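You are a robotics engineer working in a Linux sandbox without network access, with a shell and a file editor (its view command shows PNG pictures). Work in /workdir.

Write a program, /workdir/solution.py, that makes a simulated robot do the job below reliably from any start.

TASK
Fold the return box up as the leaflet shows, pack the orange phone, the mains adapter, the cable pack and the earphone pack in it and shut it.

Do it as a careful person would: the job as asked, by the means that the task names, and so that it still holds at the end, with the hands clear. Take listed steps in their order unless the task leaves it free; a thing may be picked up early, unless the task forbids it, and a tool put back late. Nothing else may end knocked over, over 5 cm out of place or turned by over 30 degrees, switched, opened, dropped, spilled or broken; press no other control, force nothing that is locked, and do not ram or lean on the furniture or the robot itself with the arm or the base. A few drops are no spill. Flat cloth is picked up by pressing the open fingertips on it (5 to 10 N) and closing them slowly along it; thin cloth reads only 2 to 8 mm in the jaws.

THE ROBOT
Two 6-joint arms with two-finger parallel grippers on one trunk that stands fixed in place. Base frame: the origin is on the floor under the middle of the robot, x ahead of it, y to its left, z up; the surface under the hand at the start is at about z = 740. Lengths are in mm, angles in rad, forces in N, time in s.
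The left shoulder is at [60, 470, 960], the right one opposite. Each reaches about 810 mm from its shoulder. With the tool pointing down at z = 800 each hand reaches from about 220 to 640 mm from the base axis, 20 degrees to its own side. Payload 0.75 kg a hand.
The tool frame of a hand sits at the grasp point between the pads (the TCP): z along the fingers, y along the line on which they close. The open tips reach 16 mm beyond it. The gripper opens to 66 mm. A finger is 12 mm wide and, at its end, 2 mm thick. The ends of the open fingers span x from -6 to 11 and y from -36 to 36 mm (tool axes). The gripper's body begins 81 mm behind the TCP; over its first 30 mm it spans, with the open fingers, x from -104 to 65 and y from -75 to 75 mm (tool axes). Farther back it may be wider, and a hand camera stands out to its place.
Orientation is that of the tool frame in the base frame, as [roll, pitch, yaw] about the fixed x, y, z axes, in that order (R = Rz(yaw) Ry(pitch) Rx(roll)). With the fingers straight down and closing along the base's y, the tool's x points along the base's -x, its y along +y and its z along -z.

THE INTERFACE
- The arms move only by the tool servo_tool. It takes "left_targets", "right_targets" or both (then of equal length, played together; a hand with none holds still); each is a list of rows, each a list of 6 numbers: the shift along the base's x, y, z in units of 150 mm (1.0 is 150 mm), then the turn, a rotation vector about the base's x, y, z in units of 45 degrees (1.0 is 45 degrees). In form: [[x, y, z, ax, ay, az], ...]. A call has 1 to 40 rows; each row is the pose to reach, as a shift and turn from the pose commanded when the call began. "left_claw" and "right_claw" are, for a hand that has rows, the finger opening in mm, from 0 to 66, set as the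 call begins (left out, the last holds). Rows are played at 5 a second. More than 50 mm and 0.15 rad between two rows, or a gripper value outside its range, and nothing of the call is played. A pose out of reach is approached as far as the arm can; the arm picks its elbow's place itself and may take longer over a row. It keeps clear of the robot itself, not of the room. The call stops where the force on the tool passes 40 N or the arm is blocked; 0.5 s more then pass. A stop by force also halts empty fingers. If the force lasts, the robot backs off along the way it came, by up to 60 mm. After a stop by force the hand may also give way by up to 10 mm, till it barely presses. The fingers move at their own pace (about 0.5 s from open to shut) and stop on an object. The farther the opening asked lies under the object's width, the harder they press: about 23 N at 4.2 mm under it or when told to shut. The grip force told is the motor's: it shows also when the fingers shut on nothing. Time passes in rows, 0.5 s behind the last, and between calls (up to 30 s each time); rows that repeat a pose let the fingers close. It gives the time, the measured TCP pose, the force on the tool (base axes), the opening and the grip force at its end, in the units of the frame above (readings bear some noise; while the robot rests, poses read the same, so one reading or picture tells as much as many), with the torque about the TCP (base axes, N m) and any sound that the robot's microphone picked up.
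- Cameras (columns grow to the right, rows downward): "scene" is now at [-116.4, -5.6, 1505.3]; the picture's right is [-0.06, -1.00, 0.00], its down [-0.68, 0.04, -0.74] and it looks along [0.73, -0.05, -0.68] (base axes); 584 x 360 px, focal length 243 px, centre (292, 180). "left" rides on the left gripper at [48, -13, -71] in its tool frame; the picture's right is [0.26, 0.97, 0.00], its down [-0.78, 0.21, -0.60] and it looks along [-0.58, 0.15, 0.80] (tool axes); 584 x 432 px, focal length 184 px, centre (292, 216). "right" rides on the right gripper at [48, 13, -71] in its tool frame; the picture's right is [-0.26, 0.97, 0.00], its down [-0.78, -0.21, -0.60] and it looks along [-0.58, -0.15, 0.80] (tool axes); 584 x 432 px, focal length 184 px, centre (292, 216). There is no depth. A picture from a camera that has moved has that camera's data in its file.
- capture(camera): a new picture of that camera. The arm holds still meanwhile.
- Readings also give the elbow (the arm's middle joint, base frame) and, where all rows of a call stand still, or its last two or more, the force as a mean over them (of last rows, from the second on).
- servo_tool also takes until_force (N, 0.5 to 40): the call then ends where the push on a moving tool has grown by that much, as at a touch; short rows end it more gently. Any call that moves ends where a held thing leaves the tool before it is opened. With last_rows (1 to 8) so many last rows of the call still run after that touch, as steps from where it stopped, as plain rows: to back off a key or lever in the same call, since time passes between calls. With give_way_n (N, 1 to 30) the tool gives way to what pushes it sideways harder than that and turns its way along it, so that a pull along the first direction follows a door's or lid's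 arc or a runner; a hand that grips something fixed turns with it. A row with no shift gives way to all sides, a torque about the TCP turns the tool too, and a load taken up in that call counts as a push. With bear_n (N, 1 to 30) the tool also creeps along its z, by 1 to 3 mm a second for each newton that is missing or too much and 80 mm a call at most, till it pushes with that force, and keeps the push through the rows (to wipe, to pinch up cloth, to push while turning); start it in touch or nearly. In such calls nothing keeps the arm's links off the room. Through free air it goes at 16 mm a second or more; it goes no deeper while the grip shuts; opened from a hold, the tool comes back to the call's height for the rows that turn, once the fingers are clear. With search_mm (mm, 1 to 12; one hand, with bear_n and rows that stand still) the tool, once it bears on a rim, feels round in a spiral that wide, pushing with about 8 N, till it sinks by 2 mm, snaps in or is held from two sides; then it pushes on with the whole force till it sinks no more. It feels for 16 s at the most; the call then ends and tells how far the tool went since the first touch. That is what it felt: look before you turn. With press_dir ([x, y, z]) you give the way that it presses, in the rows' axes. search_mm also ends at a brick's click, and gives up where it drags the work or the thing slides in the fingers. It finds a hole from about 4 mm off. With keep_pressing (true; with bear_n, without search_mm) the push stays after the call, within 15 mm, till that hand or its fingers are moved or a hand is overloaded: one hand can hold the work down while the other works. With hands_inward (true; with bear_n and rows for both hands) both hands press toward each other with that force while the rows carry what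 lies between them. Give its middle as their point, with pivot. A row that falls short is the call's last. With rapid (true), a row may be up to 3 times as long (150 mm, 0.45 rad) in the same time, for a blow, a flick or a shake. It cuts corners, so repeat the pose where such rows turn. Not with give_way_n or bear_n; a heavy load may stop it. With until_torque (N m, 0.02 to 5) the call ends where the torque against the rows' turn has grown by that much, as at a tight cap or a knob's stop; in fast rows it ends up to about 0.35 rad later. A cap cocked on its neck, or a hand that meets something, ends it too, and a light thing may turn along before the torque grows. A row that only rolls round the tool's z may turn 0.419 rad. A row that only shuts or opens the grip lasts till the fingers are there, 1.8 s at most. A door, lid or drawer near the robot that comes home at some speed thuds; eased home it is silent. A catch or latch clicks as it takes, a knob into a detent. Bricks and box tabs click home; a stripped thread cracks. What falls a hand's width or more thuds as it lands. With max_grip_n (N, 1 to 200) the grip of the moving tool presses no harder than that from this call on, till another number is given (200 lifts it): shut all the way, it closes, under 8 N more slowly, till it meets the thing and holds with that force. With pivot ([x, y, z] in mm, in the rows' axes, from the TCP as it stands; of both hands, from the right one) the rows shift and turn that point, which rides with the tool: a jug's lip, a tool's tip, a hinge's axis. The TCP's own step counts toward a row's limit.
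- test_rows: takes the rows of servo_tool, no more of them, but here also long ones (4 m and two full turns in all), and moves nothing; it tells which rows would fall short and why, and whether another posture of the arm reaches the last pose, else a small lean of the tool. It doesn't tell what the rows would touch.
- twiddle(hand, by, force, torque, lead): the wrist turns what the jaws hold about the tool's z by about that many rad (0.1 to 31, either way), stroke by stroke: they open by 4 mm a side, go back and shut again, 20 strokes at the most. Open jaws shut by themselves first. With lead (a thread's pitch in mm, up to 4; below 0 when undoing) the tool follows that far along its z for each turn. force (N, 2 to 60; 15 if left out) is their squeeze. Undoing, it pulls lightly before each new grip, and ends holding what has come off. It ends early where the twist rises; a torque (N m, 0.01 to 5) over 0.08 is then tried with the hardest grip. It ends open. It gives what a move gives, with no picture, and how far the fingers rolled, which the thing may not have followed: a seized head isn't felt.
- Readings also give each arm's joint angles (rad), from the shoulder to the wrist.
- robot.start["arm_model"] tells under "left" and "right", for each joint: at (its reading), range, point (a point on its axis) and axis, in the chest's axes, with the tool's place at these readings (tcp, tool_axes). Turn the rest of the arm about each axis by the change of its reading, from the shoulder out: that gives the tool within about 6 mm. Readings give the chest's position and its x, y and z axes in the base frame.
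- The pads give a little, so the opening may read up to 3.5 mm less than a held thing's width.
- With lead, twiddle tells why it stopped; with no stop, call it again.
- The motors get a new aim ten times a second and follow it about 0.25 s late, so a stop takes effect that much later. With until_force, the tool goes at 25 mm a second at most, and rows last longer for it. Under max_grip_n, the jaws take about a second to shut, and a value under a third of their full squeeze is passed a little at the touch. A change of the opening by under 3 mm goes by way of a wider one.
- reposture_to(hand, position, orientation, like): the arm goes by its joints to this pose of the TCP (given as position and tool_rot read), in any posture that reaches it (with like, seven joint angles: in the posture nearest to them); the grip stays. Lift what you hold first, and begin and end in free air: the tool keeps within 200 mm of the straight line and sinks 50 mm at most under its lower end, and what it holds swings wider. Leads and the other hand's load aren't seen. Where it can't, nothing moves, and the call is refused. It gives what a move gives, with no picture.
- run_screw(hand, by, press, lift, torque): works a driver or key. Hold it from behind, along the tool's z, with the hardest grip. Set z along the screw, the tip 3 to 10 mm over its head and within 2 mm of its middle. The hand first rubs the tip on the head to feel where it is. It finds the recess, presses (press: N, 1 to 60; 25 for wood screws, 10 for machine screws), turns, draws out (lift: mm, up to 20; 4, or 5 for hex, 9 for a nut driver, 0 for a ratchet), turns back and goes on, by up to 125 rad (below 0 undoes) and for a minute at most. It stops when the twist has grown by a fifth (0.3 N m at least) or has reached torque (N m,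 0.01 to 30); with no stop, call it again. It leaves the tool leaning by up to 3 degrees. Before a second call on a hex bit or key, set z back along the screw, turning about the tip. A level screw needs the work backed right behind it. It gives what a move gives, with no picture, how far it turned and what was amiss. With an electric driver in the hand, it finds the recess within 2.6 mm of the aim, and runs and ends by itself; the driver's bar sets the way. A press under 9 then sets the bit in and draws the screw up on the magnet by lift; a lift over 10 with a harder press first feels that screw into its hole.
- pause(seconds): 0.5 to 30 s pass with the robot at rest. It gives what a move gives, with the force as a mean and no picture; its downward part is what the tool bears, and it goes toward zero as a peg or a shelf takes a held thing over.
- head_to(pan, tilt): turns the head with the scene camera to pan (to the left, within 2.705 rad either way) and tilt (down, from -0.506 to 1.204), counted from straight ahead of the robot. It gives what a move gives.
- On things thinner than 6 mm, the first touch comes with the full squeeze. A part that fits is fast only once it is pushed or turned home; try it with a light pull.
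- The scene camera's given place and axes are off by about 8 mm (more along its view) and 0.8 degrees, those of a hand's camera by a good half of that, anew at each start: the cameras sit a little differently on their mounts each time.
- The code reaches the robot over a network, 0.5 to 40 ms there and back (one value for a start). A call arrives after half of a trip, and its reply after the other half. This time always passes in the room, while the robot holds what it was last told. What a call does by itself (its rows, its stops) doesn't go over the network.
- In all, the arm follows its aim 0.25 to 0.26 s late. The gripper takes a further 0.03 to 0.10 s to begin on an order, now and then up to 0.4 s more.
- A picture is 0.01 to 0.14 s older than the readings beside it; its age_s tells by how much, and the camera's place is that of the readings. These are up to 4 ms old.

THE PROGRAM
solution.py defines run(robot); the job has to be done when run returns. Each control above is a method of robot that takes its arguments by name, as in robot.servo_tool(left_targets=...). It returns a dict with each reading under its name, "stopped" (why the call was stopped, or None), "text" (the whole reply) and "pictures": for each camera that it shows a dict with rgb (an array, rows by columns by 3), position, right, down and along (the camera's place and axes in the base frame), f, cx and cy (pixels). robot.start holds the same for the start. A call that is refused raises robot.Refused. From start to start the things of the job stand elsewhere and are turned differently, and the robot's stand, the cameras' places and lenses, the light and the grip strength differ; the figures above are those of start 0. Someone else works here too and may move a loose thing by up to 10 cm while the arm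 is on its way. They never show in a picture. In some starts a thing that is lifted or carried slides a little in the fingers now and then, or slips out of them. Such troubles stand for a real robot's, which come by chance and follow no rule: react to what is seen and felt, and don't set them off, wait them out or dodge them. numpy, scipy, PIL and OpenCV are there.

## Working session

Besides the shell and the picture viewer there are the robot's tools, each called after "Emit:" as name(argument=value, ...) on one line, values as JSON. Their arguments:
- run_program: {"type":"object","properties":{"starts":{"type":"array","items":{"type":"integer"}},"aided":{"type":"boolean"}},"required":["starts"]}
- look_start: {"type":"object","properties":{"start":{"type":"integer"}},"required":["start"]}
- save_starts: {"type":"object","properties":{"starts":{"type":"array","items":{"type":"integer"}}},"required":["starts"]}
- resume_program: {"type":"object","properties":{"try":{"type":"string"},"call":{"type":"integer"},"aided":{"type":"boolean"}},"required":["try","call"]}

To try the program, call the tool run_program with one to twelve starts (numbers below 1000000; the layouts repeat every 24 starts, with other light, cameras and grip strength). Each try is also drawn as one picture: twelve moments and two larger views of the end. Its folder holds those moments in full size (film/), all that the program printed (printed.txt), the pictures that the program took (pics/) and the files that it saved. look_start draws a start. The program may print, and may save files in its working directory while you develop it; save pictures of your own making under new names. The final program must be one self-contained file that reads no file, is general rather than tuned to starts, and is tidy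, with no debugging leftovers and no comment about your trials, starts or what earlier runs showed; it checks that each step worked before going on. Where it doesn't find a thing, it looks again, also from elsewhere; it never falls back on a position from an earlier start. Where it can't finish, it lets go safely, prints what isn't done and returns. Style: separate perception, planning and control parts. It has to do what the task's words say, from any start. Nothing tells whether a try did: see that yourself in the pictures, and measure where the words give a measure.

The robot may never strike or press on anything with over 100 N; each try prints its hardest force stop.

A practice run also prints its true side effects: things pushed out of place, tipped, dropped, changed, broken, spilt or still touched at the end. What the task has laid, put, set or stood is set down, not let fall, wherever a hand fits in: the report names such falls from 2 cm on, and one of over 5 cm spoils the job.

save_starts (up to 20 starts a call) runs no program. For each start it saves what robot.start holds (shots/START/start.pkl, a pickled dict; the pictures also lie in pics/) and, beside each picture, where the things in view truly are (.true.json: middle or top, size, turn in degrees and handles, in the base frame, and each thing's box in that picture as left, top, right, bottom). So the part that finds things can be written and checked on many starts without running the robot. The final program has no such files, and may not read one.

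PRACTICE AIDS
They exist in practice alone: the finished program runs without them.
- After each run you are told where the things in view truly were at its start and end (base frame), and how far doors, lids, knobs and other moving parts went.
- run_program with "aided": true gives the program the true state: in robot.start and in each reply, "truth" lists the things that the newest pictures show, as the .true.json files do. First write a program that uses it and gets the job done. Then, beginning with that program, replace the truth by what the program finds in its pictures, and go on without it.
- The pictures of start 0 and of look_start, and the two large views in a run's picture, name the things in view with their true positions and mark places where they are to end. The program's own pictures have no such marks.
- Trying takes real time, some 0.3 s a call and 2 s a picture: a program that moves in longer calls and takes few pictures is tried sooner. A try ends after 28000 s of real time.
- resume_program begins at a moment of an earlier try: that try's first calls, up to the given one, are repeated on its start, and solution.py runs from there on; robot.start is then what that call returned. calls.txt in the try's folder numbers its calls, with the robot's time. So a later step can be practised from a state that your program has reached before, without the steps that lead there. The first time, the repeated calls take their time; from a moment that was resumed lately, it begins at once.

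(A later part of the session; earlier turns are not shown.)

```bash
cd /workdir && cat src/plan.py src/hands.py src/blank.py
```

```text
from blank import *

SHOULDERS = {"left": np.array([60.0, 470.0, 960.0]), "right": np.array([60.0, -470.0, 960.0])}
TIP_Z, TIP_X, TIP_HALF_WIDTH = 16.0, 4.0, 5.0
PAD_SPLAY = 4.5
WIDE = 66.0
RAMP = 7.0


class Stance:
    """A fingertip's place, the hand's lean and its push, all in the blank's frame.

    lean gives the degrees by which the hand leans toward x and toward y; the fingers close at right
    angles to across. With finger, tip is the pad's end of the finger that lies in that direction.
    The camera lies on the shoulder's side, or toward across if the stance is fixed.
    """

    def __init__(self, tip, lean, across, finger=None, opening=0.0, push=(0, 0, 0), lowest=False, fixed=False):
        self.tip, self.lean, self.across = np.array(tip, float), np.array(lean, float), np.array(across, float)
        self.finger, self.opening, self.push, self.lowest = finger, opening, np.array(push, float), lowest
        self.fixed = fixed

    def but(self, shift=(0, 0, 0), **changes):
        other = Stance(**{**vars(self), **changes})
        other.tip = other.tip + shift
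        return other

    def back(self, distance):
        """The same stance, drawn back along the fingers."""
        return self.but(distance * unit(np.r_[np.tan(np.radians(self.lean)), 1.0]))

    def pose(self, place, hand):
        """The tool's pose in the base frame, with the blank's frame at place, and the tip in tool axes."""
        axes, tip = place[:3, :3], apply(place, self.tip)
        z = -unit(axes @ np.r_[np.tan(np.radians(self.lean)), 1.0])
        y = unit(np.cross(z, axes @ self.across))
        if not self.fixed and (axes @ self.across)[:2] @ (SHOULDERS[hand] - tip)[:2] < 0:
            y = -y
        x = np.cross(y, z)
        point = np.array([TIP_X, 0.0, TIP_Z])
        if self.lowest:
            point[0] -= TIP_HALF_WIDTH * np.sign(x[2])
        if self.finger is not None:
            point[1] = self.opening / 2 * np.sign(y @ axes @ self.finger)
        tool = np.c_[x, y, z]
        return frame(tool, tip - tool @ point), point


def lean_of(outward, ramp, along):
    """Lean of a hand that tips outward by ramp and, about its closing line, by the vector along."""
    return outward[:2] * ramp + np.degrees(np.arctan(np.tan(np.radians(along)) / np.cos(np.radians(ramp))))


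def hold_stance(x, y, lean, press=0.0):
    """Both open fingertips on a flat panel."""
    return Stance((x, y, HALF_CARD), lean, EY, opening=WIDE, push=-press * UP, lowest=True)


def blend(keys, step):
    """Crease angles that lead through the given sets of angles in steps of about so many degrees."""
    keys = [np.array(k, float) for k in keys]
    rows = [keys[0]]
    for first, last in zip(keys, keys[1:]):
        count = int(np.abs(last - first).sum() / step) + 1
        rows += [first + (last - first) * (k + 1) / count for k in range(count)]
    return rows


class Edge:
    """The free edge at the end of a run of panels whose parent lies flat, worked with the outer finger's pad."""

    def __init__(self, names, shift, along, opening=WIDE):
        self.names, self.along, self.opening = list(names), np.array(along, float), opening
        self.panel = PANELS[self.names[-1]]
        self.outward = self.panel.outward
        self.end = self.panel.hinge + shift + self.panel.length * self.outward - HALF_CARD * UP

    def radial(self, angle):
        return np.cos(np.radians(angle)) * self.outward + np.sin(np.radians(angle)) * UP

    def corner(self, angles):
        """The edge's outer corner."""
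        return apply(folded(dict(zip(self.names, angles)))[self.names[-1]], self.end)

    def stance(self, angles, margin=0.0, gap=0.0, push=(0, 0, 0), ramp=RAMP, opening=WIDE):
        """The pad lies gap outside the edge, with its tip margin past it."""
        tip = self.corner(angles) + gap * self.outward - margin * self.radial(max(sum(angles), 90 - ramp - PAD_SPLAY))
        tip[2] = max(tip[2], -HALF_CARD)
        return Stance(tip, lean_of(self.outward, ramp, self.along), self.panel.axis, self.outward, opening, push, True)

    def prise(self, rest, top, squeeze, opening):
        """Raise the edge by the pad's hold on it."""
        return [self.stance(a, 0, 0, -self.outward * squeeze, RAMP, opening)
                for a in blend([rest, top], 2.0)[1:]]

    def bending_force(self, angles, rest, margin):
        """The push at the edge that bends the crease which gives way first."""
        lengths = np.cumsum([PANELS[n].length for n in self.names][::-1])[::-1] - margin
        forces = [crease_torque(n, a, r) / length for n, a, r, length in zip(self.names, angles, rest, lengths)]
        return forces[0] if angles[0] < 85 else forces[-1]

    def sweep(self, keys, ramp=RAMP):
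        """Push an edge that stands off the table on through the given sets of angles."""
        margin, stances = min(10.0, self.corner(keys[0])[2] + HALF_CARD), []
        for angles in blend(keys, 6.0):
            slope = sum(angles)
            push = self.radial(slope + 90) * (self.bending_force(angles, keys[0], margin * (slope > 85)) + np.interp(slope, [125, 150], [0, 3]))
            push -= self.radial(slope) * np.interp(slope, [35, 70], [4.0, 0.0])
            lean = np.interp(slope, [30, 90], [RAMP, ramp])
            stances.append(self.stance(angles, margin, 0, push, lean, self.opening if slope > 45 else WIDE))
        return stances


def plough(edge, start, radius, top, ramp=35.0, force=4.0):
    """The outer fingertip slides in under a raised edge and lifts it on an arc about the first crease."""
    hinge = PANELS[edge.names[0]].hinge - HALF_CARD * UP + (edge.end @ edge.panel.axis) * edge.panel.axis
    lean = lean_of(edge.outward, ramp, edge.along)
    way = [(r, 0.0, -2 * edge.outward) for r in np.arange(start, radius, -4.0)]
    way += [(radius, a, edge.radial(a + 90) * force) for a in np.r_[np.arange(0, top - 2, 6.0), top]]
    return [Stance(hinge + r * edge.radial(a), lean, edge.panel.axis, edge.outward, WIDE, push, True) for r, a, push in way]


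def ear_swing(name, side_angle, rest, top, height=22.0, radius=46.0):
    """Shut fingers swing an ear in about its upright crease."""
    panel = PANELS[name]
    sign, end = np.sign(panel.hinge[:2])
    spot = np.array([sign * (99 + height), panel.hinge[1], 0.0]) + panel.outward * radius
    rows, lean = [], 35.0 if end > 0 else 20.0
    for angle in np.r_[np.arange(min(rest, 75) - 16, top - 3, 9.0), top]:
        place = folded({panel.parent: side_angle, name: angle})[name]
        rows.append(Stance(apply(place, spot) - place[:3, 2] * np.interp(angle, [0, 90], [14, 7]), (0, end * lean), EY))
    return rows


def side_push(side):
    """Shut fingers push a side wall upright from outside."""
    sign = SIDES[side]
    return [Stance((sign * x, -35, 38), (0, -25), EY) for x in (128, 120, 112, 106, 102, 100)]


def on_inner_wall(keys):
    """The inner fingertip bears on the inner wall, so far from its crease; the outer one comes to back the front wall."""
    stances = []
    for *angles, radius in blend(keys, 8.0):
        place, slope = folded(dict(zip(FRONT, angles)))["inner wall"], sum(angles) - 180
        tip = apply(place, [0, -130 - radius, -HALF_CARD]) - np.interp(slope, [-45, 0], [2, 0]) * EY
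        lean = np.interp(slope, [0, 60], [26, 2]) if radius > 31 else 26.0
        opening = 52.0 if radius < 31 or slope < 0 else 4 * np.ceil((tip[1] + 77) / np.cos(np.radians(lean)) / 4)
        force = 75 / (radius + 7) if angles[0] > 86 else 2.5 * (len(stances) > 0)
        stances.append(Stance(tip, (0, -lean), EX, EY, opening, force * place[:3, 2]))
    return stances


def roll_over(rest):
    """Roll the inner wall over the ears, bearing close by its crease at first so that the wall top's crease gives."""
    wall, top = rest[0], min(0.4 * (rest[1] + rest[2]), 15.0)
    inner = rest[1] + rest[2] - top
    close = np.interp(inner, [20, 60], [13, 3])
    return on_inner_wall([(wall, top, inner, close), (88, top + 6, inner, close), (89, 48, inner + 2, close),
                          (89, 54, inner + 4, 32), (89, 92, min(inner + 8, 50), 32), (89, 95, 55, 32)])


def roll_again(wall):
    """The inner wall hangs over the ears already: the outer fingertip raises the front wall, then the inner comes down."""
    places = [folded({"front wall": angle})["front wall"] for (angle,) in blend([[wall - 6], [89]], 5.0)]
    rows = [Stance(apply(place, [0, -109, -HALF_CARD]), (0, -42), EX, -EY, 62.0, 2.0 * place[:3, 2]) for place in places]
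    rows += [rows[-1].but(lean=(0, -lean), opening=opening) for lean, opening in ((34, 56.0), (26, 50.0), (20, 44.0))]
    return rows + on_inner_wall([(89, 55, 60, 32), (89, 75, 55, 37), (89, 95, 55, 40)])


def reach_behind(top):
    """The inner fingertip slides down the inner wall to the base, just beyond the wall's lower edge."""
    return [Stance((0, y, z), (0, 3), EX, EY, 32.0) for y, z in ((-48, 17), (-47, 12), (-46, 7), (-46, 3)) if z < top]


def pinch_wall():
    """The outer finger stays on the front wall while the inner one draws the tabs over the base."""
    return [Stance((0, -76, z), (0, 3), EX, -EY, opening) for opening, z in ((26, 3), (22, 3), (18, 6), (14, 10), (10, 15), (10, 20))]


def wall_grip(opening=34.0):
    """The fingers astride the finished front wall, which serves as a handle."""
    return Stance((0, -70.5, 24), (5, 0), EX, opening=opening, fixed=True)


def lid_point(back, lid, x, along, depth=-HALF_CARD):
    """A point so far along the lid from its hinge, and so deep under its middle plane."""
    return apply(folded({"back wall": back, "lid": lid})["lid"], [x, 123 + along, depth])


def on_flap(back, flap, opening, pull=0.0):
    """The fingers astride the flap; a pull keeps the lid in line with the back wall."""
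    place = folded({"back wall": back, "flap": flap})["flap"]
    tip = apply(place, [0, 276, 0]) + pull * rot([np.radians(back), 0, 0])[:, 1]
    return Stance(tip, (8, 90 - back - flap), EX, opening=opening)


def push_lid(keys, along=122.0):
    """Shut fingers push the lid's back through the given angles of the back wall and the lid."""
    return [Stance(lid_point(b, l, 0, along, -5.0), (0, 44), EY) for b, l in blend(keys, 7.0)]


def tip_lid(wall, lid):
    """Raise the back wall and tip the lid over. A lid that is bent already would land its wings on the ears if pushed high up."""
    if lid > 30:
        keys = ((wall - 6, lid, 8.0), (92, lid, 8.0), (91, lid + 6, 30.0), (90, 62, 55.0), (89, 67, 55.0))
    else:
        keys = ((wall - 6, lid, 110.0), (92, 24, 110.0), (92, 30, 90.0), (91, 38, 90.0), (91, 45, 70.0), (90, 52, 55.0), (89, 67, 55.0))
    return [push_lid([(b, l)], along)[0] for b, l, along in blend(np.array(keys) * [1, 1, 0.4], 8.0) * np.array([1, 1, 2.5])]


def backstop(end):
    """Both fingertips stand against the front wall (-1) or the back wall (1) from outside."""
    return Stance((0, end * 81, 28), (0, end * 38), EY, opening=WIDE)


def spanning(inner, outer, push=0.0):
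    """The fingertips at two points of the box's middle plane, the outer one toward the front."""
    span = inner - outer
    return Stance(outer, (0, -np.degrees(np.arctan2(span[2], span[1]))), EX, -EY, np.linalg.norm(span), (0, push, -push))


def astride_corner(lid, flap, gap=0.0, push=0.0):
    """One fingertip lies on the lid and one on the flap, on either side of their crease."""
    flap_place = folded({"back wall": 89, "lid": lid, "flap": flap})["flap"]
    return spanning(lid_point(89, lid, 0, 114, -HALF_CARD - gap), apply(flap_place, [0, 284, -HALF_CARD - gap]), push)


def lower_lid():
    """The inner fingertip keeps the lid down and lowers it, while the outer one leaves the flap over the front wall."""
    keys = ((80, -31, -17), (80, -39, -11), (81, -48, -4), (82, -57, 0), (85, -57, 0), (88, -57, 0), (91, -57, 0))
    return [spanning(lid_point(89, lid, 0, 112), lid_point(89, lid, 0, 112) + (0, y, z)).but(push=-2 * UP) for lid, y, z in keys]
from ctl import *
from layout import *


class Hands:
    """Plays stances, given in the box's frame, on the two arms."""

    def __init__(self, arms, eyes):
        self.arms, self.eyes, self.box = arms, eyes, eyes.box
        self.level = {hand: 0.0 for hand in HANDS}
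        self.stance = {}
        self.holder, self.press = None, np.zeros(3)

    def pose(self, hand, stance, place=None):
        arm = self.arms[hand]
        pose, arm.contact = stance.pose(self.box.place if place is None else place, hand)
        return raised(pose, self.level[hand])

    def tip(self, hand):
        """Where the working fingertip is, in the box's frame."""
        arm = self.arms[hand]
        point = np.array([arm.contact[0], np.sign(arm.contact[1]) * arm.opening / 2, arm.contact[2]])
        return apply(inverse(self.box.place) @ arm.pose(), point) - self.level[hand] * UP

    def look(self, hand, shift=3.0):
        if self.eyes.look(hand, shift) is False:
            raise Trouble("the box is not where it was")

    def nudge(self, hand, shifts, claw=None, **options):
        self.arms.nudge(hand, np.array(shifts, float) @ self.box.place[:3, :3].T, claw, **options)

    def set_fingers(self, hand, opening, rows=3, **options):
        self.nudge(hand, np.zeros((rows, 3)), opening, **options)
        self.stance[hand] = self.stance[hand].but(opening=opening)

    def play(self, stances, rest=1, touch=()):
        """One row for each stance. A hand that holds the blank leans against the other's push."""
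        stances = dict(stances)
        if self.holder and self.holder not in stances:
            (rows,), hold = stances.values(), self.stance[self.holder]
            stances[self.holder] = [hold.but(push=self.press - 0.7 * s.push * [1, 1, 0]) for s in rows]
        count = max(len(row) for row in stances.values())
        cuts = [i for i in range(1, count) if any(row[i].opening != row[i - 1].opening for row in stances.values())]
        for first, end in zip([0] + cuts, cuts + [count]):
            part = {h: row[first:end] for h, row in stances.items()}
            paths = {h: [] if h == self.holder else [self.pose(h, s) for s in row] for h, row in part.items()}
            push = {h: [self.box.place[:3, :3] @ s.push for s in row] for h, row in part.items()}
            claws = {h: row[0].opening for h, row in part.items() if row[0].opening != self.stance[h].opening}
            self.stance.update({h: row[-1] for h, row in part.items()})
            self.arms.follow(paths, claws, push, touch, rest if end == count else 0)

    def work(self, hand, stances, group=4):
        """Play stances in touch with the card, with a short halt after every few."""
        for first in range(0, len(stances), group):
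            self.play({hand: stances[first:first + group]}, rest=0, touch=[hand])

    def guide(self, hand, stances, press=14.0, shove=10.0):
        """Play row by row, and lean against whatever keeps the fingertip off its path."""
        arm, axes, extra = self.arms[hand], self.box.place[:3, :3], np.zeros(3)
        for stance in stances:
            self.play({hand: [stance.but(push=stance.push + axes.T @ extra)]}, rest=0, touch=[hand])
            error = apply(arm.goal, arm.contact) - apply(arm.pose(), arm.contact)
            stiffness = np.linalg.inv(arm.compliance())
            if (extra + 0.6 * stiffness @ error)[2] < -press:
                error[2] = 0.0
            extra = np.clip(extra + 0.6 * stiffness @ error, [-shove, -shove, -press], [shove, shove, 4.0])

    def go(self, stances, speed=30.0, **options):
        claws = {h: s.opening for h, s in stances.items() if s.opening != self.stance[h].opening}
        self.stance.update(stances)
        self.arms.go({h: self.pose(h, s) for h, s in stances.items()}, speed, claws=claws, **options)

    def ease(self):
        """The holding hand lets up by degrees, so that it does not drag the blank."""
        arm, self.holder = self.arms[self.holder], None
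        arm.settle()
        self.arms.follow({arm.hand: []}, push={arm.hand: [arm.push * part for part in (0.8, 0.6, 0.45, 0.3, 0.15, 0)]},
                         touch=[arm.hand], rest=5)

    def rise(self, hands, height):
        """Raise the hands till their lowest fingertips are at least that far over the table."""
        if self.holder in hands:
            self.ease()
        lows = {h: apply(self.arms[h].goal, block(TIP_X, (-WIDE / 2, WIDE / 2), TIP_Z))[:, 2].min() for h in hands}
        goals = {h: raised(self.arms[h].goal, TABLE_Z + height - low) for h, low in lows.items() if low < TABLE_Z + height - 1}
        if goals:
            self.arms.go(goals, 20.0)

    def travel(self, stances, height=85.0, speed=12.0):
        """Up, across and down again to the stances, without their push."""
        self.rise(stances, height)
        overs = {h: self.pose(h, s.but(max(0.0, height - s.tip[2]) * UP)) for h, s in stances.items()}
        self.arms.go(overs, claws={h: s.opening for h, s in stances.items()})
        self.stance.update(stances)
        if any(s.tip[2] < height for s in stances.values()):
            self.go(stances, speed)

    def approach(self, hand, stance, over, height=85.0):
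        """Go to so many mm over a stance and look at the box from there."""
        self.travel({hand: stance.but(over * UP)}, height)
        self.look(hand)

    def land(self, stances, depth=16.0):
        """From just above, bring the fingertips down on what lies at the stances."""
        self.go({h: s.but(7 * UP) for h, s in stances.items()}, 6.0)
        for hand in self.arms.touch_down(list(stances), depth):
            wanted = self.pose(hand, stances[hand])
            error = (apply(self.arms[hand].pose(), self.arms[hand].contact) - apply(wanted, self.arms[hand].contact))[2]
            if error + self.level[hand] > 9:
                raise Trouble("a finger came down on something")
            self.level[hand] = float(np.clip(self.level[hand] + error, -4, 4))

    def hold(self, hand, stance, press=23.0):
        """Press the blank down with one hand; the push stays till that hand is moved."""
        self.travel({hand: stance.but(22 * UP)})
        self.land({hand: stance})
        arm, push = self.arms[hand], 0.8 * press
        for _ in range(4):
            self.arms.follow({hand: []}, push={hand: -push * UP}, rest=2)
            lack = press - arm.force[2]
            if abs(lack) < 2.5:
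                break
            push = min(push + 1.2 * lack, 2 * press)
        self.holder, self.press, self.stance[hand] = hand, arm.push, stance
        self.box.loosen(4.0)

    def park(self):
        """Take both hands out of the scene camera's way."""
        if self.holder:
            self.rise([h for h in HANDS if h != self.holder], 100.0)
        self.rise(HANDS, 100.0)
        self.arms.go(PARKING, 45.0, claws={hand: WIDE for hand in HANDS}, max_grip_n=200)
        self.level = {hand: 0.0 for hand in HANDS}

    def withdraw(self):
        """After trouble: let go, draw both hands back along their fingers and park them."""
        self.holder, self.arms.carrying = None, False
        for _ in range(4):
            try:
                for arm in self.arms.arm.values():
                    arm.settle()
                    claws = {arm.hand: min(arm.opening + 10, WIDE)} if arm.grip > 3 and arm.opening > 1.5 else {}
                    self.arms.follow({arm.hand: []}, claws, touch=[arm.hand], rest=2, max_grip_n=200)
                    if arm.goal[2, 3] < TABLE_Z + 150:
                        self.arms.go({arm.hand: arm.goal @ frame(None, (0, 0, -45))}, 10.0)
                return self.park()
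            except Trouble as trouble:
                print("While drawing back:", trouble)
from kin import *

TABLE_Z = 740.0
HALF_CARD = 1.5
CREASE_RATE = 1.85      # N mm for each rad and each mm of crease
CREASE_KEEPS = 0.62     # the part of a held fold that stays
CREASE_PLAY = 15.0      # degrees that a crease bends without taking a set
EX, EY = np.eye(3)[:2]
SIDES = {"near": 1, "far": -1}
ITEMS = {"orange phone": (108.0, 46.0, 16.0), "mains adapter": (50.0, 38.0, 22.0),
         "cable pack": (70.0, 46.0, 20.0), "earphone pack": (62.0, 44.0, 19.0)}


class Panel:
    """One panel of the blank, in the flat blank's frame: x to the near side, y to the lid."""

    def __init__(self, parent, hinge, outward, outline):
        self.parent = parent
        self.hinge = np.array([*hinge, 0.0])
        self.outward = np.array([*outward, 0.0])
        self.axis = np.cross(self.outward, UP)
        self.outline = np.array(outline, float)
        corners = np.c_[self.outline, np.zeros(len(outline))] - self.hinge
        self.length = float((corners @ self.outward).max())
        self.width = float(np.ptp(corners @ self.axis))


def both_halves(half):
    return half + [(-x, y) for x, y in reversed(half)]


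def cut_blank():
    panels = {
        "base": Panel(None, (0, 0), (0, 1), both_halves([(99, -74), (99, 74)])),
        "front wall": Panel("base", (0, -74), (0, -1), both_halves([(100.5, -123), (100.5, -74)])),
        "wall top": Panel("front wall", (0, -123), (0, -1), both_halves([(96.5, -130), (96.5, -123)])),
        "inner wall": Panel("wall top", (0, -130), (0, -1), both_halves([(94, -176.3), (96.5, -130)])),
        "back wall": Panel("base", (0, 74), (0, 1), both_halves([(99, 74), (99, 123)])),
        "lid": Panel("back wall", (0, 123), (0, 1), both_halves([(94.5, 123), (94.5, 261)])),
        "flap": Panel("lid", (0, 261), (0, 1), both_halves([(89.5, 261), (78.5, 301)])),
    }
    parts = {
        "side": ("base", (99, 0), (1, 0), [(99, -70.75), (148.6, -70.75), (148.6, 70.75), (99, 70.75)]),
        "front ear": ("side", (124, -70.75), (0, -1),
                      [(102.3, -129.7), (136.5, -129.7), (147, -109), (147, -70.75), (102.3, -70.75)]),
        "back ear": ("side", (124, 70.75), (0, 1),
                     [(102.3, 70.75), (147, 70.75), (147, 107.5), (136.5, 126.7), (102.3, 126.7)]),
        "wing": ("lid", (94.5, 192), (1, 0), [(94.5, 129.5), (103, 132), (111, 137.5), (118, 145), (124, 153.5),
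                                              (136, 174), (136, 238.5), (94.5, 254)]),
    }
    for side, sign in SIDES.items():
        for name, (parent, hinge, outward, outline) in parts.items():
            flip = np.array([sign, 1])
            parent = f"{side} side" if parent == "side" else parent
            panels[f"{side} {name}"] = Panel(parent, flip * hinge, flip * outward, (flip * np.array(outline))[::sign])
    return panels


PANELS = cut_blank()
FRONT = ["front wall", "wall top", "inner wall"]
CREASES = [name for name, panel in PANELS.items() if panel.parent]
LOCKED = {"front wall": 90.0, "wall top": 84.0, "inner wall": 96.0, "near side": 89.0, "far side": 89.0,
          "near front ear": 90.0, "far front ear": 90.0}
TABS = (36.0, 73.0)     # the span in x of the inner wall's tabs


def carried_by(name):
    """The panel and all that hang on it."""
    return [name] + [n for child, panel in PANELS.items() if panel.parent == name for n in carried_by(child)]


def folded(angles):
    """For each panel, the frame that takes its flat points to where the angles (degrees) put them."""
    frames = {"base": np.eye(4)}
    for name, panel in PANELS.items():
        if panel.parent:
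            turn = panel.axis * np.radians(angles.get(name, 0.0))
            frames[name] = frames[panel.parent] @ turn_about(panel.hinge, turn)
    return frames


def box_corners(place, angles, name):
    outline = PANELS[name].outline
    return apply(place @ folded(angles)[name], np.c_[outline, np.zeros(len(outline))])


def item_corners(name, pose, margin=0.0):
    """An item's frame lies under its middle, with x along its length."""
    length, width, height = np.add(ITEMS[name], [2 * margin, 2 * margin, 0])
    return apply(pose, block((-length / 2, length / 2), (-width / 2, width / 2), (0, height)))


def rest_after(angle):
    """Where a crease comes to rest after it was held at this angle."""
    return CREASE_KEEPS * max(angle - CREASE_PLAY + 4, 0.0)


def crease_torque(name, angle, rest):
    """N mm that it takes to bring a crease to this angle."""
    bend = np.clip(angle - rest, 0, CREASE_PLAY)
    return CREASE_RATE * PANELS[name].width * np.radians(bend)
```

```bash
cd /workdir && cat src/ctl.py src/packer.py src/eyes.py; cat tr.py; cat t8.py
```

```text
import re
from kin import *

ROW_UNITS = np.array([150.0] * 3 + [np.pi / 4] * 3)
STIFFNESS = np.array([140.0, 380.0, 320.0, 20.0, 55.0, 15.0])


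class Arm:
    """One soft arm: what it reads, what it was told, and how far it trails."""

    def __init__(self, start, hand):
        self.hand = hand
        self.chain = Chain(start, hand)
        self.offsets = np.zeros(6)
        self.q = self.chain.zero.copy()
        self.read(start)
        self.slip = np.zeros(6)
        self.contact = np.array([4.0, 0.0, 16.0])
        self.trail = np.r_[np.zeros(6), np.ones(6), 2.9, 1.5, 10.0, 10.0]
        self.doubt = np.diag(np.r_[[4.0] * 3, [0.01] * 3, [0.5, 0.2, 0.3, 0.6, 0.6, 0.6], 0.8, 1.5, 15, 15] ** 2)
        self.told = self.command(self.q, self.slip)
        self.goal = self.pose()
        self.push = np.zeros(3)
        self.free = True

    def read(self, reply):
        h = self.hand
        self.q, _ = self.chain.solve(read_pose(reply, h), np.array(reply[h + "_joint angles"])[self.chain.used])
        self.opening = reply[h + "_gripper_width"]
        self.force = np.array(reply[h + "_contact_force"])
        self.grip = reply[h + "_finger_force"]

    def pose(self):
        """Best estimate of where the tool truly is."""
        return self.chain.forward(self.q + self.offsets)[0]

    def recalibrate(self, offsets):
        """Take new joint errors without moving the arm."""
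        q = self.chain.solve(self.goal, self.q + self.offsets)[0] - self.offsets
        self.offsets = offsets.copy()
        self.goal = self.chain.forward(q + offsets)[0]

    def shapes(self):
        """The hand's and the arm's convex parts in the base frame."""
        links = []
        tool, _ = self.chain.forward(self.q + self.offsets, links)
        joints, cube = [*links[0][[1, 2, 4]], apply(tool, [0, 0, -160])], block((-32, 32), (-32, 32), (-32, 32))
        return ([apply(tool, part) for part in hand_parts(self.opening)]
                + [np.vstack([a + cube, b + cube]) for a, b in zip(joints, joints[1:])])

    def compliance(self):
        """How far the tool gives way, in mm for each newton."""
        jac = self.chain.forward(self.q)[1][:3]
        return jac @ np.diag(1e-3 / STIFFNESS) @ jac.T

    def weight_torques(self, q):
        links = []
        tool, jac = self.chain.forward(q, links)
        points, axes = links
        masses = ((0.8, (points[1] + points[2]) / 2, 1), (0.7, (points[2] + points[4]) / 2, 3),
                  (0.2, points[4], 4), (0.75, apply(tool, [-5, 0, -110]), 5))
        torques = np.zeros(6)
        for mass, centre, last in masses:
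            torques[:last + 1] -= 9.81e-3 * mass * np.cross(axes, centre - points)[:last + 1, 2]
        return torques, tool, jac

    def lead_terms(self, q, slip):
        """How the command must lead the joints at q, as a linear map of the trail figures."""
        torques, tool, jac = self.weight_torques(q)
        friction = np.array([3, 6, 3, 4, 5, 4]) + np.array([0, 2, 1.7, 0, 0, 0]) * np.abs(torques)
        joints = np.c_[np.diag(friction * slip), -np.diag(torques)[:, 1:5]] * 1e-3
        return joints, tool, jac

    def command(self, q, slip, push=np.zeros(3)):
        """The pose to tell so that the joints come to q and the tool presses with push."""
        joints, tool, jac = self.lead_terms(q, slip)
        wrench = np.r_[push, np.cross(tool[:3, :3] @ self.contact, push)]
        lead = joints @ self.trail[6:] + jac.T @ wrench * 1e-3 / STIFFNESS
        return displaced(self.chain.forward(q + lead)[0], self.trail[:6])

    def learn(self, moved):
        """Refine the trail figures from a move that ended in free air."""
        joints, _, jac = self.lead_terms(self.q, self.slip)
        terms = np.c_[np.eye(6), jac @ joints]
        error = difference(self.told, self.command(self.q, self.slip))
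        band = np.array([3, 16, 9, 4, 5, 4]) * 1e-3
        loose = np.where(np.abs(moved) > 0.02, 0.15, 1.0) * band
        noise = jac @ np.diag(loose ** 2) @ jac.T + np.diag(np.r_[[0.5] * 3, [0.004] * 3] ** 2)
        self.doubt[:6, :6] += np.diag(np.r_[[0.4] * 3, [0.001] * 3] ** 2)
        gain = self.doubt @ terms.T @ np.linalg.inv(terms @ self.doubt @ terms.T + noise)
        self.trail += gain @ error
        self.doubt -= gain @ terms @ self.doubt

    def settle(self):
        """Take the place where the tool rests as its goal."""
        self.goal = frame(self.goal[:3, :3], self.pose()[:3, 3])

    def lose_track(self):
        """After a stop the arm is told to stay where it is."""
        self.slip = np.zeros(6)
        self.told = self.command(self.q, self.slip)
        self.doubt[:6, :6] += np.diag(np.r_[[3.0] * 3, [0.01] * 3] ** 2)
        self.goal, self.push, self.free = self.pose(), np.zeros(3), False


def line(start, goal, speed=30.0):
    """Poses from start to goal, one for each row, speed in mm a row."""
    step = difference(goal, start)
    count = int(max(np.linalg.norm(step[:3]) / speed, np.linalg.norm(step[3:]) / min(0.11, speed / 100))) + 1
    return [displaced(start, step * (i + 1) / count) for i in range(count)]


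class Arms:
    """Plays paths of true tool poses on both arms."""

    def __init__(self, robot):
        self.robot = robot
        self.arm = {h: Arm(robot.start, h) for h in HANDS}
        self.carrying, self.heard = False, ""

    def __getitem__(self, hand):
        return self.arm[hand]

    def follow(self, paths, claws=None, push=None, touch=(), rest=1, **extras):
        """Play the paths together. Hands in touch, or with a push, end against something."""
        push = push or {}
        count = max([len(p) for p in paths.values()] + [1]) + rest
        commands, moved = {}, {}
        for hand in paths:
            arm = self.arm[hand]
            path = [arm.chain.within_reach(pose, arm.contact) for pose in paths[hand]] or [arm.goal]
            path += [path[-1]] * (count - len(path))
            pushes = np.atleast_2d(np.array(push.get(hand, np.zeros(3)), float))
            q, slip, commands[hand] = arm.q.copy(), arm.slip.copy(), []
            if not arm.free:
                q = arm.chain.solve(arm.goal, q + arm.offsets)[0] - arm.offsets
            marks = q.copy()
            for i, pose in enumerate(path):
                solved, miss = arm.chain.solve(pose, q + arm.offsets)
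                if miss > 1.0:
                    raise Trouble(f"the {hand} hand cannot reach {pose[:3, 3].round()}")
                change = solved - arm.offsets - q
                marks = np.where(change * slip < 0, q, marks)
                slip = np.clip(slip + change / 0.002, -1, 1)
                q = q + change
                wanted = pushes[min(i, len(pushes) - 1)]
                force = wanted if i else (arm.push + wanted) / 2 if count > 1 else wanted
                commands[hand].append(arm.command(q, slip, force))
            moved[hand] = (q - marks, slip, path[-1], wanted)
        self.play(commands, claws or {}, extras)
        for hand, (travel, slip, goal, wanted) in moved.items():
            arm = self.arm[hand]
            arm.slip, arm.goal, arm.push = slip, goal, wanted
            arm.free = hand not in touch and not wanted.any()
            if arm.free and np.linalg.norm(arm.force) < 26:
                arm.learn(travel)

    def take(self, reply):
        for arm in self.arm.values():
            arm.read(reply)
        self.heard += str(reply.get("heard") or "")

    def wait(self, seconds):
        self.take(self.robot.pause(seconds=seconds))

    def play(self, commands, claws, extras):
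        """Send the commanded poses. A stop that only tells of card leaving the fingers is played through."""
        for hand in commands:
            commands[hand] = [self.arm[hand].told] + commands[hand]
        dense = {hand: [] for hand in commands}
        for i in range(1, len(next(iter(commands.values())))):
            steps = {h: difference(c[i], c[i - 1]) for h, c in commands.items()}
            parts = int(max(max(np.linalg.norm(s[:3]) / 49, np.linalg.norm(s[3:]) / 0.147) for s in steps.values())) + 1
            for hand, step in steps.items():
                dense[hand] += [displaced(commands[hand][i - 1], step * (k + 1) / parts) for k in range(parts)]
        first = 0
        while first < len(next(iter(dense.values()))):
            call, count = dict(extras), 40
            for hand, poses in dense.items():
                turns = [np.linalg.norm(difference(p, self.arm[hand].told)[3:]) for p in poses[first:first + 40]]
                count = min([count] + [i for i, turn in enumerate(turns) if turn > 2.6])
            for hand, poses in dense.items():
                arm, chunk = self.arm[hand], poses[first:first + count]
                call[hand + "_targets"] = [(difference(p, arm.told) / ROW_UNITS).tolist() for p in chunk]
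                arm.told = chunk[-1]
                if hand in claws and first == 0:
                    call[hand + "_claw"] = float(claws[hand])
            reply = self.robot.servo_tool(**call)
            self.take(reply)
            stopped = reply["stopped"]
            if stopped:
                for hand in dense:
                    self.arm[hand].lose_track()
                if "left the tool" in stopped and not self.carrying:
                    row = re.search(r"in row (\d+)", stopped)
                    first += int(row.group(1)) - 1 if row else 0
                    return self.play({h: poses[min(first, len(poses) - 1):] for h, poses in dense.items()}, claws, extras)
                raise Trouble(stopped)
            first += count

    def nudge(self, hand, shifts, claw=None, **extras):
        """Shift the commanded pose as it stands, so that a press on something lasts."""
        arm = self.arm[hand]
        rows = [displaced(arm.told, np.r_[shift, 0, 0, 0][:6]) for shift in shifts]
        self.play({hand: rows}, {} if claw is None else {hand: claw}, extras)
        arm.free = False

    def go(self, goals, speed=30.0, **options):
        self.follow({h: line(self.arm[h].goal, g, speed) for h, g in goals.items()}, **options)

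    def touch_down(self, hands, depth=25.0):
        """Lower the hands in short steps until each rests on something; tell which do."""
        first = {h: self.arm[h].goal[2, 3] for h in hands}
        steps = {h: float(np.clip(3.5 / np.linalg.inv(self.arm[h].compliance())[2, 2], 1.2, 3.0)) for h in hands}
        moving, landed, lags = list(hands), [], {h: [] for h in hands}
        while moving:
            self.follow({h: [raised(self.arm[h].goal, -steps[h])] for h in moving},
                        touch=moving, rest=0)
            for hand in list(moving):
                arm = self.arm[hand]
                lags[hand].append((arm.pose()[2, 3] - arm.goal[2, 3], arm.force[2]))
                lag, force = np.array(lags[hand]).T
                if len(lag) > 2 and lag[-1] - lag[-3] > 1.4 * steps[hand] and force[-1] > 9.5:
                    landed.append(hand)
                if hand in landed or first[hand] - arm.goal[2, 3] > depth:
                    moving.remove(hand)
        for hand in landed:
            self.arm[hand].settle()
        return landed
from hands import *

LOW_CARRY, OVER_WALL = 30.0, 88.0


class Packer:
    """Picks the items up and sets them down, and carries them no higher than it must."""

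    def __init__(self, hands):
        self.hands, self.arms, self.eyes, self.box = hands, hands.arms, hands.eyes, hands.box

    def move(self, hand, poses, speed=30.0, **options):
        starts = [self.arms[hand].goal] + poses
        self.arms.follow({hand: [p for a, b in zip(starts, poses) for p in line(a, b, speed)]}, **options)

    def in_box(self, name):
        return self.eyes.items[name][2, 3] > TABLE_Z + 1

    def pick(self, name, hand, choose):
        """Look at the item from above till it stays where it was seen, then take it. Return the grip."""
        arm, height = self.arms[hand], 85.0
        arm.contact = np.array([TIP_X, 0.0, TIP_Z])
        for _ in range(6):
            pose = self.eyes.items[name]
            grip = choose(name, pose, hand, arm.chain)
            if grip is None:
                raise Trouble(f"the {name} lies too far out")
            self.move(hand, [raised(grip.tool, height)], claws={hand: WIDE})
            if not self.eyes.see_item(hand, name):
                raise Trouble(f"the {name} is not where it was")
            stayed = np.linalg.norm(self.eyes.items[name][:2, 3] - pose[:2, 3]) < 14
            if stayed and height < 85:
                break
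            height = 85.0 if not stayed else 58.0 if self.in_box(name) else 38.0
        grip = choose(name, self.eyes.items[name], hand, arm.chain) or grip
        opening = min(WIDE, grip.width + (10 if self.in_box(name) else 20))
        self.move(hand, [raised(grip.tool, height - 8)], 10.0, claws={hand: opening})
        self.move(hand, [grip.tool], 8.0, touch=[hand])
        if arm.pose()[2, 3] > grip.tool[2, 3] + 7:
            raise Trouble(f"a finger came down on the {name}")
        self.arms.follow({hand: []}, {hand: 0.0}, touch=[hand], rest=3)
        if abs(arm.opening - grip.width + 1) > 5:
            raise Trouble(f"the {name} is not in the grip")
        self.arms.carrying = True
        self.eyes.items.pop(name)
        return grip

    def holds(self, grip):
        return self.arms[grip.hand].opening > grip.width - 8

    def carry(self, grip, poses, speed=22.0):
        """Take the item through these poses; if the hand is stopped on the way, set it down where it is."""
        try:
            self.move(grip.hand, [grip.tool_for(pose) for pose in poses], speed)
        except Trouble:
            self.arms.follow({grip.hand: []}, touch=[grip.hand], rest=3)
            if self.holds(grip):
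                self.arms.touch_down([grip.hand], 90.0)
            raise
        if not self.holds(grip):
            raise Trouble(f"the {grip.name} slipped out")

    def regauge(self, grip):
        """The item may have slid between the fingers."""
        tool = self.arms[grip.hand].pose()
        held = tool @ grip.in_hand
        slid = self.eyes.see_held(grip.hand, grip.name, upright(*held[:2, 3], heading(held[:3, 0]), held[2, 3]))
        grip.in_hand = grip.in_hand @ frame(None, (slid, 0, 0))

    def put(self, grip, pose):
        hand, arm = grip.hand, self.arms[grip.hand]
        self.carry(grip, [raised(pose, 10.0)], 12.0)
        self.arms.carrying = False
        self.move(hand, [raised(grip.tool_for(pose), -0.5)], 4.0, touch=[hand])
        self.arms.follow({hand: []}, {hand: arm.opening + 8}, touch=[hand], rest=2)
        self.eyes.items[grip.name] = pose
        self.move(hand, [raised(arm.goal, 60.0)], 14.0)

    def set_aside(self, name, keep_clear):
        """Move an item to the nearest free place outside these ground cells."""
        hand, table = nearer_hand(self.eyes.items[name]), self.eyes.table
        bare = table.bare | (footprint(item_corners(name, self.eyes.items[name]), 20.0) & (clearance(table.top) > 6))
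        for other, pose in self.eyes.items.items():
            bare &= ~footprint(item_corners(other, pose), 8.0) | (other == name)
        grip = self.pick(name, hand, any_grip)
        lift = OVER_WALL if grip.item[2, 3] > TABLE_Z + 1 else LOW_CARRY
        spot = free_spot(grip, bare & ~keep_clear, bare | box_footprint([self.box.place], {}, 20.0), self.arms[hand].chain)
        spot = grip.item if spot is None else spot
        self.carry(grip, [raised(grip.item, lift), raised(spot, lift)])
        self.put(grip, spot)

    def pack(self, name, hand):
        grip = self.pick(name, hand, packing_grip)
        slot = slot_pose(name, self.box.place, hand)
        if grip.item[2, 3] > TABLE_Z + 1:
            way = [raised(grip.item, LOW_CARRY)]
        else:
            gate = gate_pose(name, self.box.place, hand)
            way = [raised(grip.item, LOW_CARRY), raised(gate, LOW_CARRY), raised(gate, OVER_WALL)]
        self.carry(grip, way + [raised(slot, OVER_WALL - 35 * (len(way) == 1))])
        self.regauge(grip)
        slot = slot_pose(name, self.box.place, hand)
        self.carry(grip, [raised(slot, 50.0)], 14.0)
        self.put(grip, slot)
from things import *


class Eyes:
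    """Takes the pictures, and keeps track of the box, the items and the table."""

    HEAD_POSES = ((0.0, 0.85), (0.25, 0.9), (-0.25, 0.9), (0.0, 0.7))

    def __init__(self, robot, arms):
        self.robot, self.arms = robot, arms
        self.box = Tracker(robot.start, arms)
        self.items, self.table, self.scene, self.head = {}, None, None, None

    def take(self, camera):
        picture = self.robot.capture(camera=camera)["pictures"][camera]
        return self.box.view(camera, picture, [item_corners(name, pose, 2.0) for name, pose in self.items.items()])

    def follow_box(self, view, shift):
        """Fit the box to a view. True if it fits, False if not, None if too little of it is in sight."""
        for slid in (shift, 12.0):
            self.box.loosen(slid)
            seen = self.box.update(view)
            if seen is not False:
                break
        for hand in HANDS:
            self.arms[hand].recalibrate(self.box.state[self.box.JOINTS[hand]])
        return seen

    def look(self, camera, shift=3.0):
        return self.follow_box(self.take(camera), shift)

    def scenes(self):
        """Views of the whole table, each from another pose of the head."""
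        for pan, tilt in self.HEAD_POSES:
            if self.head != (pan, tilt):
                self.robot.head_to(pan=pan, tilt=tilt)
                self.head = pan, tilt
            self.scene = self.take("scene")
            yield self.scene

    def find_blank(self):
        return any(self.box.find_blank(view) for view in self.scenes())

    def find_box(self, shift):
        """Find the box again after it was worked on or moved."""
        spots = [self.box.state[self.box.PLACE].copy()]
        return any(self.follow_box(view, shift) or self.box.find(view, spots, 140, 1.0) for view in self.scenes())

    def read_table(self):
        beside = box_footprint([self.box.place], self.box.angles, 40.0)
        self.table = Table(self.scene, beside | self.table.bare if self.table else beside, self.table)
        self.box.outline.table_edge = self.table.edge

    def floors(self, view):
        """The heights at which an item may lie, each with its part of the ground grid and of the picture."""
        base = box_corners(self.box.place, {}, "base")
        panels, inside = np.zeros((2, *view.light.shape), np.uint8)
        for name in PANELS:
            view.fill(panels, box_corners(self.box.place, self.box.angles, name))
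        view.fill(inside, np.vstack([base, base + 30 * UP]))
        return (TABLE_Z, self.table.top & ~footprint(base) & (GROUND[..., 0] < 720), panels == 0), (TABLE_Z + 2 * HALF_CARD, footprint(base), inside > 0)

    def search(self, view, name, within=True):
        others = [footprint(item_corners(other, pose)) for other, pose in self.items.items() if other != name]
        for floor, cells, pixels in self.floors(view):
            cells = cells & within & ~np.any(others, 0)
            pose = find_item(view, name, cells, pixels, floor, self.items.get(name)) if cells.any() else None
            if pose is not None:
                self.items[name] = pose
                return True
        return False

    def find_items(self, names):
        """Find the items in the last scene view, or else in new ones; return those that stay unseen."""
        for name in names:
            self.items.pop(name, None)
        missing = [name for name in names if not self.search(self.scene, name)]
        for view in self.scenes() if missing else ():
            self.follow_box(view, 1.0)
            missing = [name for name in missing if not self.search(view, name)]
            if not missing:
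                break
        return missing

    def see_item(self, hand, name):
        """Refine an item's pose with a hand's camera, searching farther out if it has been moved."""
        view = self.take(hand)
        self.follow_box(view, 0.5)
        distance = np.linalg.norm(GROUND - self.items[name][:2, 3], axis=2)
        return self.search(view, name, distance < 35) or self.search(view, name, distance < 150)

    def see_held(self, hand, name, pose):
        """How far a level item that should be at pose has slid along itself in the hand."""
        self.items[name] = pose
        view = self.take(hand)
        if not self.follow_box(view, 1.5):
            self.find_box(8.0)
        return slid_by(view, name, pose)
"""tr.py RUN a b names: per-call tool pos in box frame"""
from rp import *
st,calls,looks=load(sys.argv[1]); a,b=int(sys.argv[2]),int(sys.argv[3]); h=sys.argv[4]; names=[n for n in CREASES if abbr(n) in sys.argv[5:] or n in sys.argv[5:]]
ch=Chain(pickle.load(open('/workdir/shots/0/start.pkl','rb')),h) if 'arm_model' not in st else Chain(st,h)
for n,name,w,r,ang,place in calls:
    if a<=n<=b and name!='capture':
        lk=[l for l in looks if l['n']<=n] or looks[:1]; lk=lk[-1]; s=lk.get('after',lk['snap']['state']); off=s[Tracker.JOINTS[h]]
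        q=ch.solve(read_pose(r,h),np.array(r[h+'_joint angles'])[ch.used])[0]; T=ch.forward(q+off)[0]
        est=frame(rot(UP*(s[38]-np.pi/2))@np.diag([lk['snap']['mirror'],1,1]),[*s[36:38],741.5]); e=est[:3,3]-lk['true'].place[:3,3]
        P=inverse(frame(place[:3,:3],place[:3,3]+e))@T; w_=r[h+'_gripper_width']
        tips=apply(P,[[4,-w_/2,16],[4,w_/2,16]]); F=place[:3,:3].T@np.array(r[h+'_contact_force'])
        print(n,w.split('>')[-1][:10],*[','.join(f'{x:.0f}' for x in t) for t in (tips if w_>3 else tips[:1])],f'w{w_:.0f} F',','.join(f'{x:.0f}' for x in F),'/'.join(f'{ang[k]:.0f}' for k in names),('t%.1f,%.1f'%tuple(apply(folded(ang)['inner wall'],[0,-176.3,0])[1:]) if 'inner wall' in names else ''),f'b{place[0,3]:.0f},{place[1,3]:.0f}')
"""t8.py RUNS: roll stats"""
from rp import *
for d in sorted(sum([glob.glob(f'runs/{r}*') for r in sys.argv[1].split(',')],[])):
    st,calls,looks=load(d[5:]); rows=[c for c in calls if c[2].endswith('roll_front')]
    if not rows: continue
    first=[rows[0]]
    for c in rows[1:]:
        if c[0]==first[-1][0]+1: first.append(c)
    h='left' if np.ptp([c[3]['left_position'][2] for c in first])>30 else 'right'
    a=first[0][4]; out=[]
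    for c in first:
        g=c[4]
        if g['front wall']>86 and len(out)<12: F=c[5][:3,:3].T@np.array(c[3][h+'_contact_force']); out.append(f"{g['front wall']:.0f}/{g['wall top']:.0f}/{g['inner wall']:.0f}({-F[1]:.0f},{F[2]:.0f})")
    print(d[5:].replace('_start','_'),h[0],*[f'{a[k]:.0f}' for k in FRONT+['near side','far side','near front ear','far front ear']],'|',*out[1:10])
```

```bash
cd /workdir && python t8.py 084,083 2>&1 | cut -c1-220; cat rp.py; cat s.sh o.sh
```

```text
083_121 l 48 29 4 84 83 85 86 | 88/31/4(11,4) 90/33/4(9,6) 91/35/4(9,6) 91/42/4(11,8) 92/45/5(15,6) 92/47/6(13,6) 92/50/8(11,4) 92/54/9(14,5) 92/57/11(12,5)
083_122 l 49 27 5 84 84 86 86 | 88/28/5(8,6) 91/30/5(10,3) 91/38/6(12,4) 91/43/8(10,4) 91/47/9(11,4) 92/51/11(11,3) 92/57/12(10,6) 92/64/13(8,8) 92/64/17(11,9)
083_123 l 48 14 20 84 85 86 87 | 90/16/20(10,6) 91/17/20(8,7) 91/22/23(12,9) 91/25/25(11,11) 92/28/26(14,10) 99/25/27(14,6) 100/24/26(13,4) 100/24/28(11,3) 101/25/30(13,4)
083_125 l 48 28 6 84 84 87 85 | 89/35/6(9,5) 90/36/6(8,6) 90/36/6(9,7) 91/40/6(10,10) 92/47/7(14,8) 93/52/9(16,7) 93/52/10(13,4) 93/53/12(13,4) 92/55/13(13,4)
083_126 l 48 27 4 85 85 85 87 | 88/29/4(7,5) 88/30/4(9,5) 89/30/4(7,5) 91/32/4(9,7) 91/35/4(9,7) 91/42/5(14,6) 92/45/7(13,5) 92/49/10(12,4) 92/51/10(12,5)
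083_127 l 47 28 7 84 84 84 87 | 91/37/8(12,3) 91/42/10(12,4) 91/47/12(12,4) 92/50/13(12,4) 92/55/14(10,5) 92/59/17(10,8) 92/61/21(10,10) 92/61/29(12,12) 91/60/31(8,16)
083_128 l 47 30 7 84 84 84 86 | 87/35/7(8,7) 87/39/7(9,8) 88/41/7(9,9) 91/43/7(11,8) 92/50/9(15,6) 92/50/10(13,5) 92/53/12(13,4) 92/56/13(13,5) 92/58/14(11,6)
083_130 l 49 29 4 84 84 85 86 | 87/33/4(8,5) 87/33/4(8,6) 88/33/4(9,5) 90/33/4(10,5) 91/35/4(13,5) 91/42/6(13,3) 91/47/8(11,4) 92/51/9(12,3) 92/55/11(14,4)
084_129 r 48 28 5 84 85 84 87 | 88/39/6(8,7) 88/43/7(8,8) 89/48/9(8,7) 91/50/9(9,7) 91/57/10(13,6) 92/56/10(12,5) 92/56/11(13,4) 92/61/12(12,8) 92/62/18(13,7)
084_131 l 49 12 23 85 83 86 85 | 88/15/24(8,4) 90/17/27(9,6) 91/19/30(9,6) 91/23/35(8,10) 91/27/38(11,9) 93/31/39(14,6) 93/30/39(12,6) 93/31/41(12,5) 93/34/44(8,8)
084_133 l 48 29 4 84 84 86 87 | 88/40/5(8,7) 91/42/5(9,6) 91/47/6(6,8) 91/52/7(11,6) 92/56/8(12,6) 92/55/9(14,4) 92/57/10(14,4) 92/63/11(6,6) 92/63/15(11,8)
084_134 l 49 23 9 84 85 84 88 | 90/30/10(8,5) 91/32/10(9,6) 91/36/11(11,6) 92/40/12(14,3) 92/42/15(13,5) 92/46/17(12,4) 92/51/18(6,5) 92/56/19(7,7) 91/59/24(8,8)
084_137 l 49 16 19 85 84 86 87 | 90/23/24(8,6) 91/28/28(9,8) 91/29/29(3,9) 91/32/32(9,9) 92/38/33(12,8) 92/42/34(13,8) 92/41/35(12,6) 92/45/37(12,7) 92/52/38(10,6)
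084_138 l 46 31 4 85 84 85 87 | 88/45/6(8,7) 90/47/7(6,7) 91/51/8(10,7) 92/58/9(14,7) 92/57/10(14,6) 92/58/10(12,5) 92/62/11(12,6) 91/65/16(12,8) 91/66/21(13,9)
084_139 l 48 31 3 86 84 87 87 | 88/38/3(8,5) 89/41/4(9,6) 89/46/5(8,8) 91/49/6(8,7) 91/56/8(11,6) 91/58/8(14,6) 92/59/8(14,6) 91/59/9(12,5) 91/65/11(10,8)
084_140 l 48 30 4 84 84 86 86 | 88/48/7(7,8) 90/48/7(9,6) 91/54/8(11,7) 92/56/9(13,4) 92/56/10(13,3) 92/61/11(10,6) 92/62/18(14,8) 92/61/22(13,10) 91/64/26(11,11)
084_142 l 46 32 4 85 84 86 86 | 87/40/5(10,5) 90/44/6(9,6) 91/48/7(8,8) 91/55/8(12,7) 91/60/10(14,5) 91/60/10(14,5) 91/60/11(12,3) 91/63/14(13,8) 91/64/19(13,9)
084_143 l 48 29 7 85 85 86 88 | 88/37/8(11,4) 88/41/9(9,7) 88/46/11(9,8) 91/49/11(11,6) 91/56/12(15,6) 92/54/13(14,6) 91/55/14(13,4) 91/60/15(13,6) 91/63/20(13,7)
084_147 l 48 29 3 85 84 85 86 | 88/38/4(9,5) 88/41/5(8,6) 89/45/6(9,7) 90/48/7(8,8) 91/54/8(10,7) 92/58/8(15,6) 92/58/9(14,6) 92/59/10(12,5) 92/63/11(8,6)
"""replay looks: rp.py RUN n [n ...]  -> v/a.png"""
import sys,pickle,glob; sys.path.insert(0,'/workdir/src')
from devjob import *
import eyes as E, ctl
from eyes import *
np.set_printoptions(precision=2,suppress=True,linewidth=200)
def load(run):
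    d=sorted(glob.glob(f'/workdir/runs/{run}*'))[0]; return pickle.load(open(d+'/log.pkl','rb'))
class R: 
    def __init__(s,start): s.start=start
def setup(log,n):
    st,calls,looks=log; lk=[l for l in looks if l['n']==n][0]; sn=lk['snap']
    if 'pictures' not in st or 'left' not in st['pictures']: st=pickle.load(open('/workdir/shots/0/start.pkl','rb'))
    arms=ctl.Arms(R(st)); e=Eyes(R(st),arms); b=e.box
    b.state,b.doubt,b.mirror,b.greys,b.finger_fits=sn['state'].copy(),sn['doubt'].copy(),sn['mirror'],dict(sn['greys']),dict(sn['fits']); e.items=dict(sn['items'])
    if 'mounts' in sn: b.mounts=sn['mounts']; b.outline.table_edge=sn['edge']
    for h,(q,o,w,f) in sn['arms'].items(): a=arms[h]; a.q,a.offsets,a.opening,a.free=q,o,w,f
    p=dict(lk['pic']); p['rgb']=cv2.imdecode(p['rgb'],1)
    v=b.view(lk['camera'],p,[item_corners(k,P,2.) for k,P in e.items.items()]); v.raw=p['rgb']
    return e,v,lk
def overlay(b,v,k=2,names=None):
    im=cv2.resize(np.clip(v.raw*1.3,0,255).astype(np.uint8),None,fx=k,fy=k,interpolation=cv2.INTER_CUBIC)
    bl=cv2.resize(v.blind,None,fx=k,fy=k,interpolation=0)>0; im[bl]=im[bl]*0.7+np.array([0,0,50])
    ed=b.outline.seen(v,b.place,b.angles,names or b.known_panels())
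    if len(ed.free):
        sh,found=match_edges(v,ed,1.5+2*ed.error)
        for p,f,ok in zip(ed.pixels,ed.free,found):
            cv2.circle(im,tuple(((p+.5)*k).round().astype(int).tolist()),2 if f else 1,((0,255,0) if ok else (255,0,0)) if f else ((0,255,255) if ok else (255,0,255)),-1)
    return im
def sheet(ims,name='/workdir/v/a.png',cols=2):
    h=max(i.shape[0] for i in ims); w=max(i.shape[1] for i in ims); cols=min(cols,len(ims))
    out=np.zeros((h*((len(ims)+cols-1)//cols),w*cols,3),np.uint8)
    for k,i in enumerate(ims): out[k//cols*h:k//cols*h+i.shape[0],k%cols*w:k%cols*w+i.shape[1]]=i
    cv2.imwrite(name,out[...,::-1])
if __name__=='__main__':
    log=load(sys.argv[1]); ims=[]
    for n in map(int,sys.argv[2:]):
        e,v,lk=setup(log,n); b=e.box; b.note=None
        b.loosen(lk.get('shift',3.)); r=b.update(v); print(n,r,b.fit.count,round(b.fit.share,2),b.note,lk['true'])
        print('   ',{abbr(k):(round(a),round(b.spread(k))) for k,a in b.angles.items() if a>2 or b.spread(k)>3})
        if not r: b.refine(v,b.known_panels())
        ims.append(overlay(b,v,2 if len(sys.argv)<5 else 1.4))
    sheet(ims)
#!/bin/bash
# s.sh RUN: anomalies of all starts of a run
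for d in /workdir/runs/$1*; do echo "#### $(basename $d) $(grep '^edge' $d/out.txt)"; python3 - $d/out.txt <<'P'
import sys,re
L=open(sys.argv[1]).read().split('\n'); last=None; out=[]
for l in L:
    if l.startswith('- '):
        t=l.split(' @')[0]
        if t==last: out.append('again '+l[2:])
        last=t
    elif '!!' in l or 'FAIL' in l or 'OOR' in l or 'Error' in l or 'Unfinished' in l or 'NOT FOUND' in l and ' s NOT' not in l or ('STOP' in l and ('left the tool' not in l or 'carry' in l)) or ('slid' in l and abs(float(l.split()[-1]))>8):
        out.append(re.sub(r' the commanded pose is now the|\(the reading.*?the stop\);|Trouble while trying to ','',l.strip())[:150])
    elif l.startswith('END') or l.startswith('== fold_ears') or l.startswith('== crease_lid'): out.append(l.replace('?','')[:170])
prev=None
for o in out[:int(__import__('os').environ.get('N',22))]+out[int(__import__('os').environ.get('N',22)):][-3:]:
    if o!=prev: print(' ',o)
    prev=o
P
done
#!/bin/bash
# o.sh RUN [from-pattern]: compact log
f=$(ls -d /workdir/runs/$1* | head -1)/out.txt
if [ -n "$2" ]; then sed -n "/$2/,\$p" $f; else tail -n +11 $f; fi | grep -v '^  File\|^    [~^ ]*$\|^    self\.\|^    raise\|^Traceback\|^$' | sed 's/ the commanded pose is now the//; s/(the reading.*the stop);//; s/stopped in row/row/; s/Trouble while trying to //' | cut -c1-170
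```

```bash
cd /workdir && ./o.sh 084_start131 "== fold_front" | head -80 | cut -c1-200
```

```text
(no output)
```

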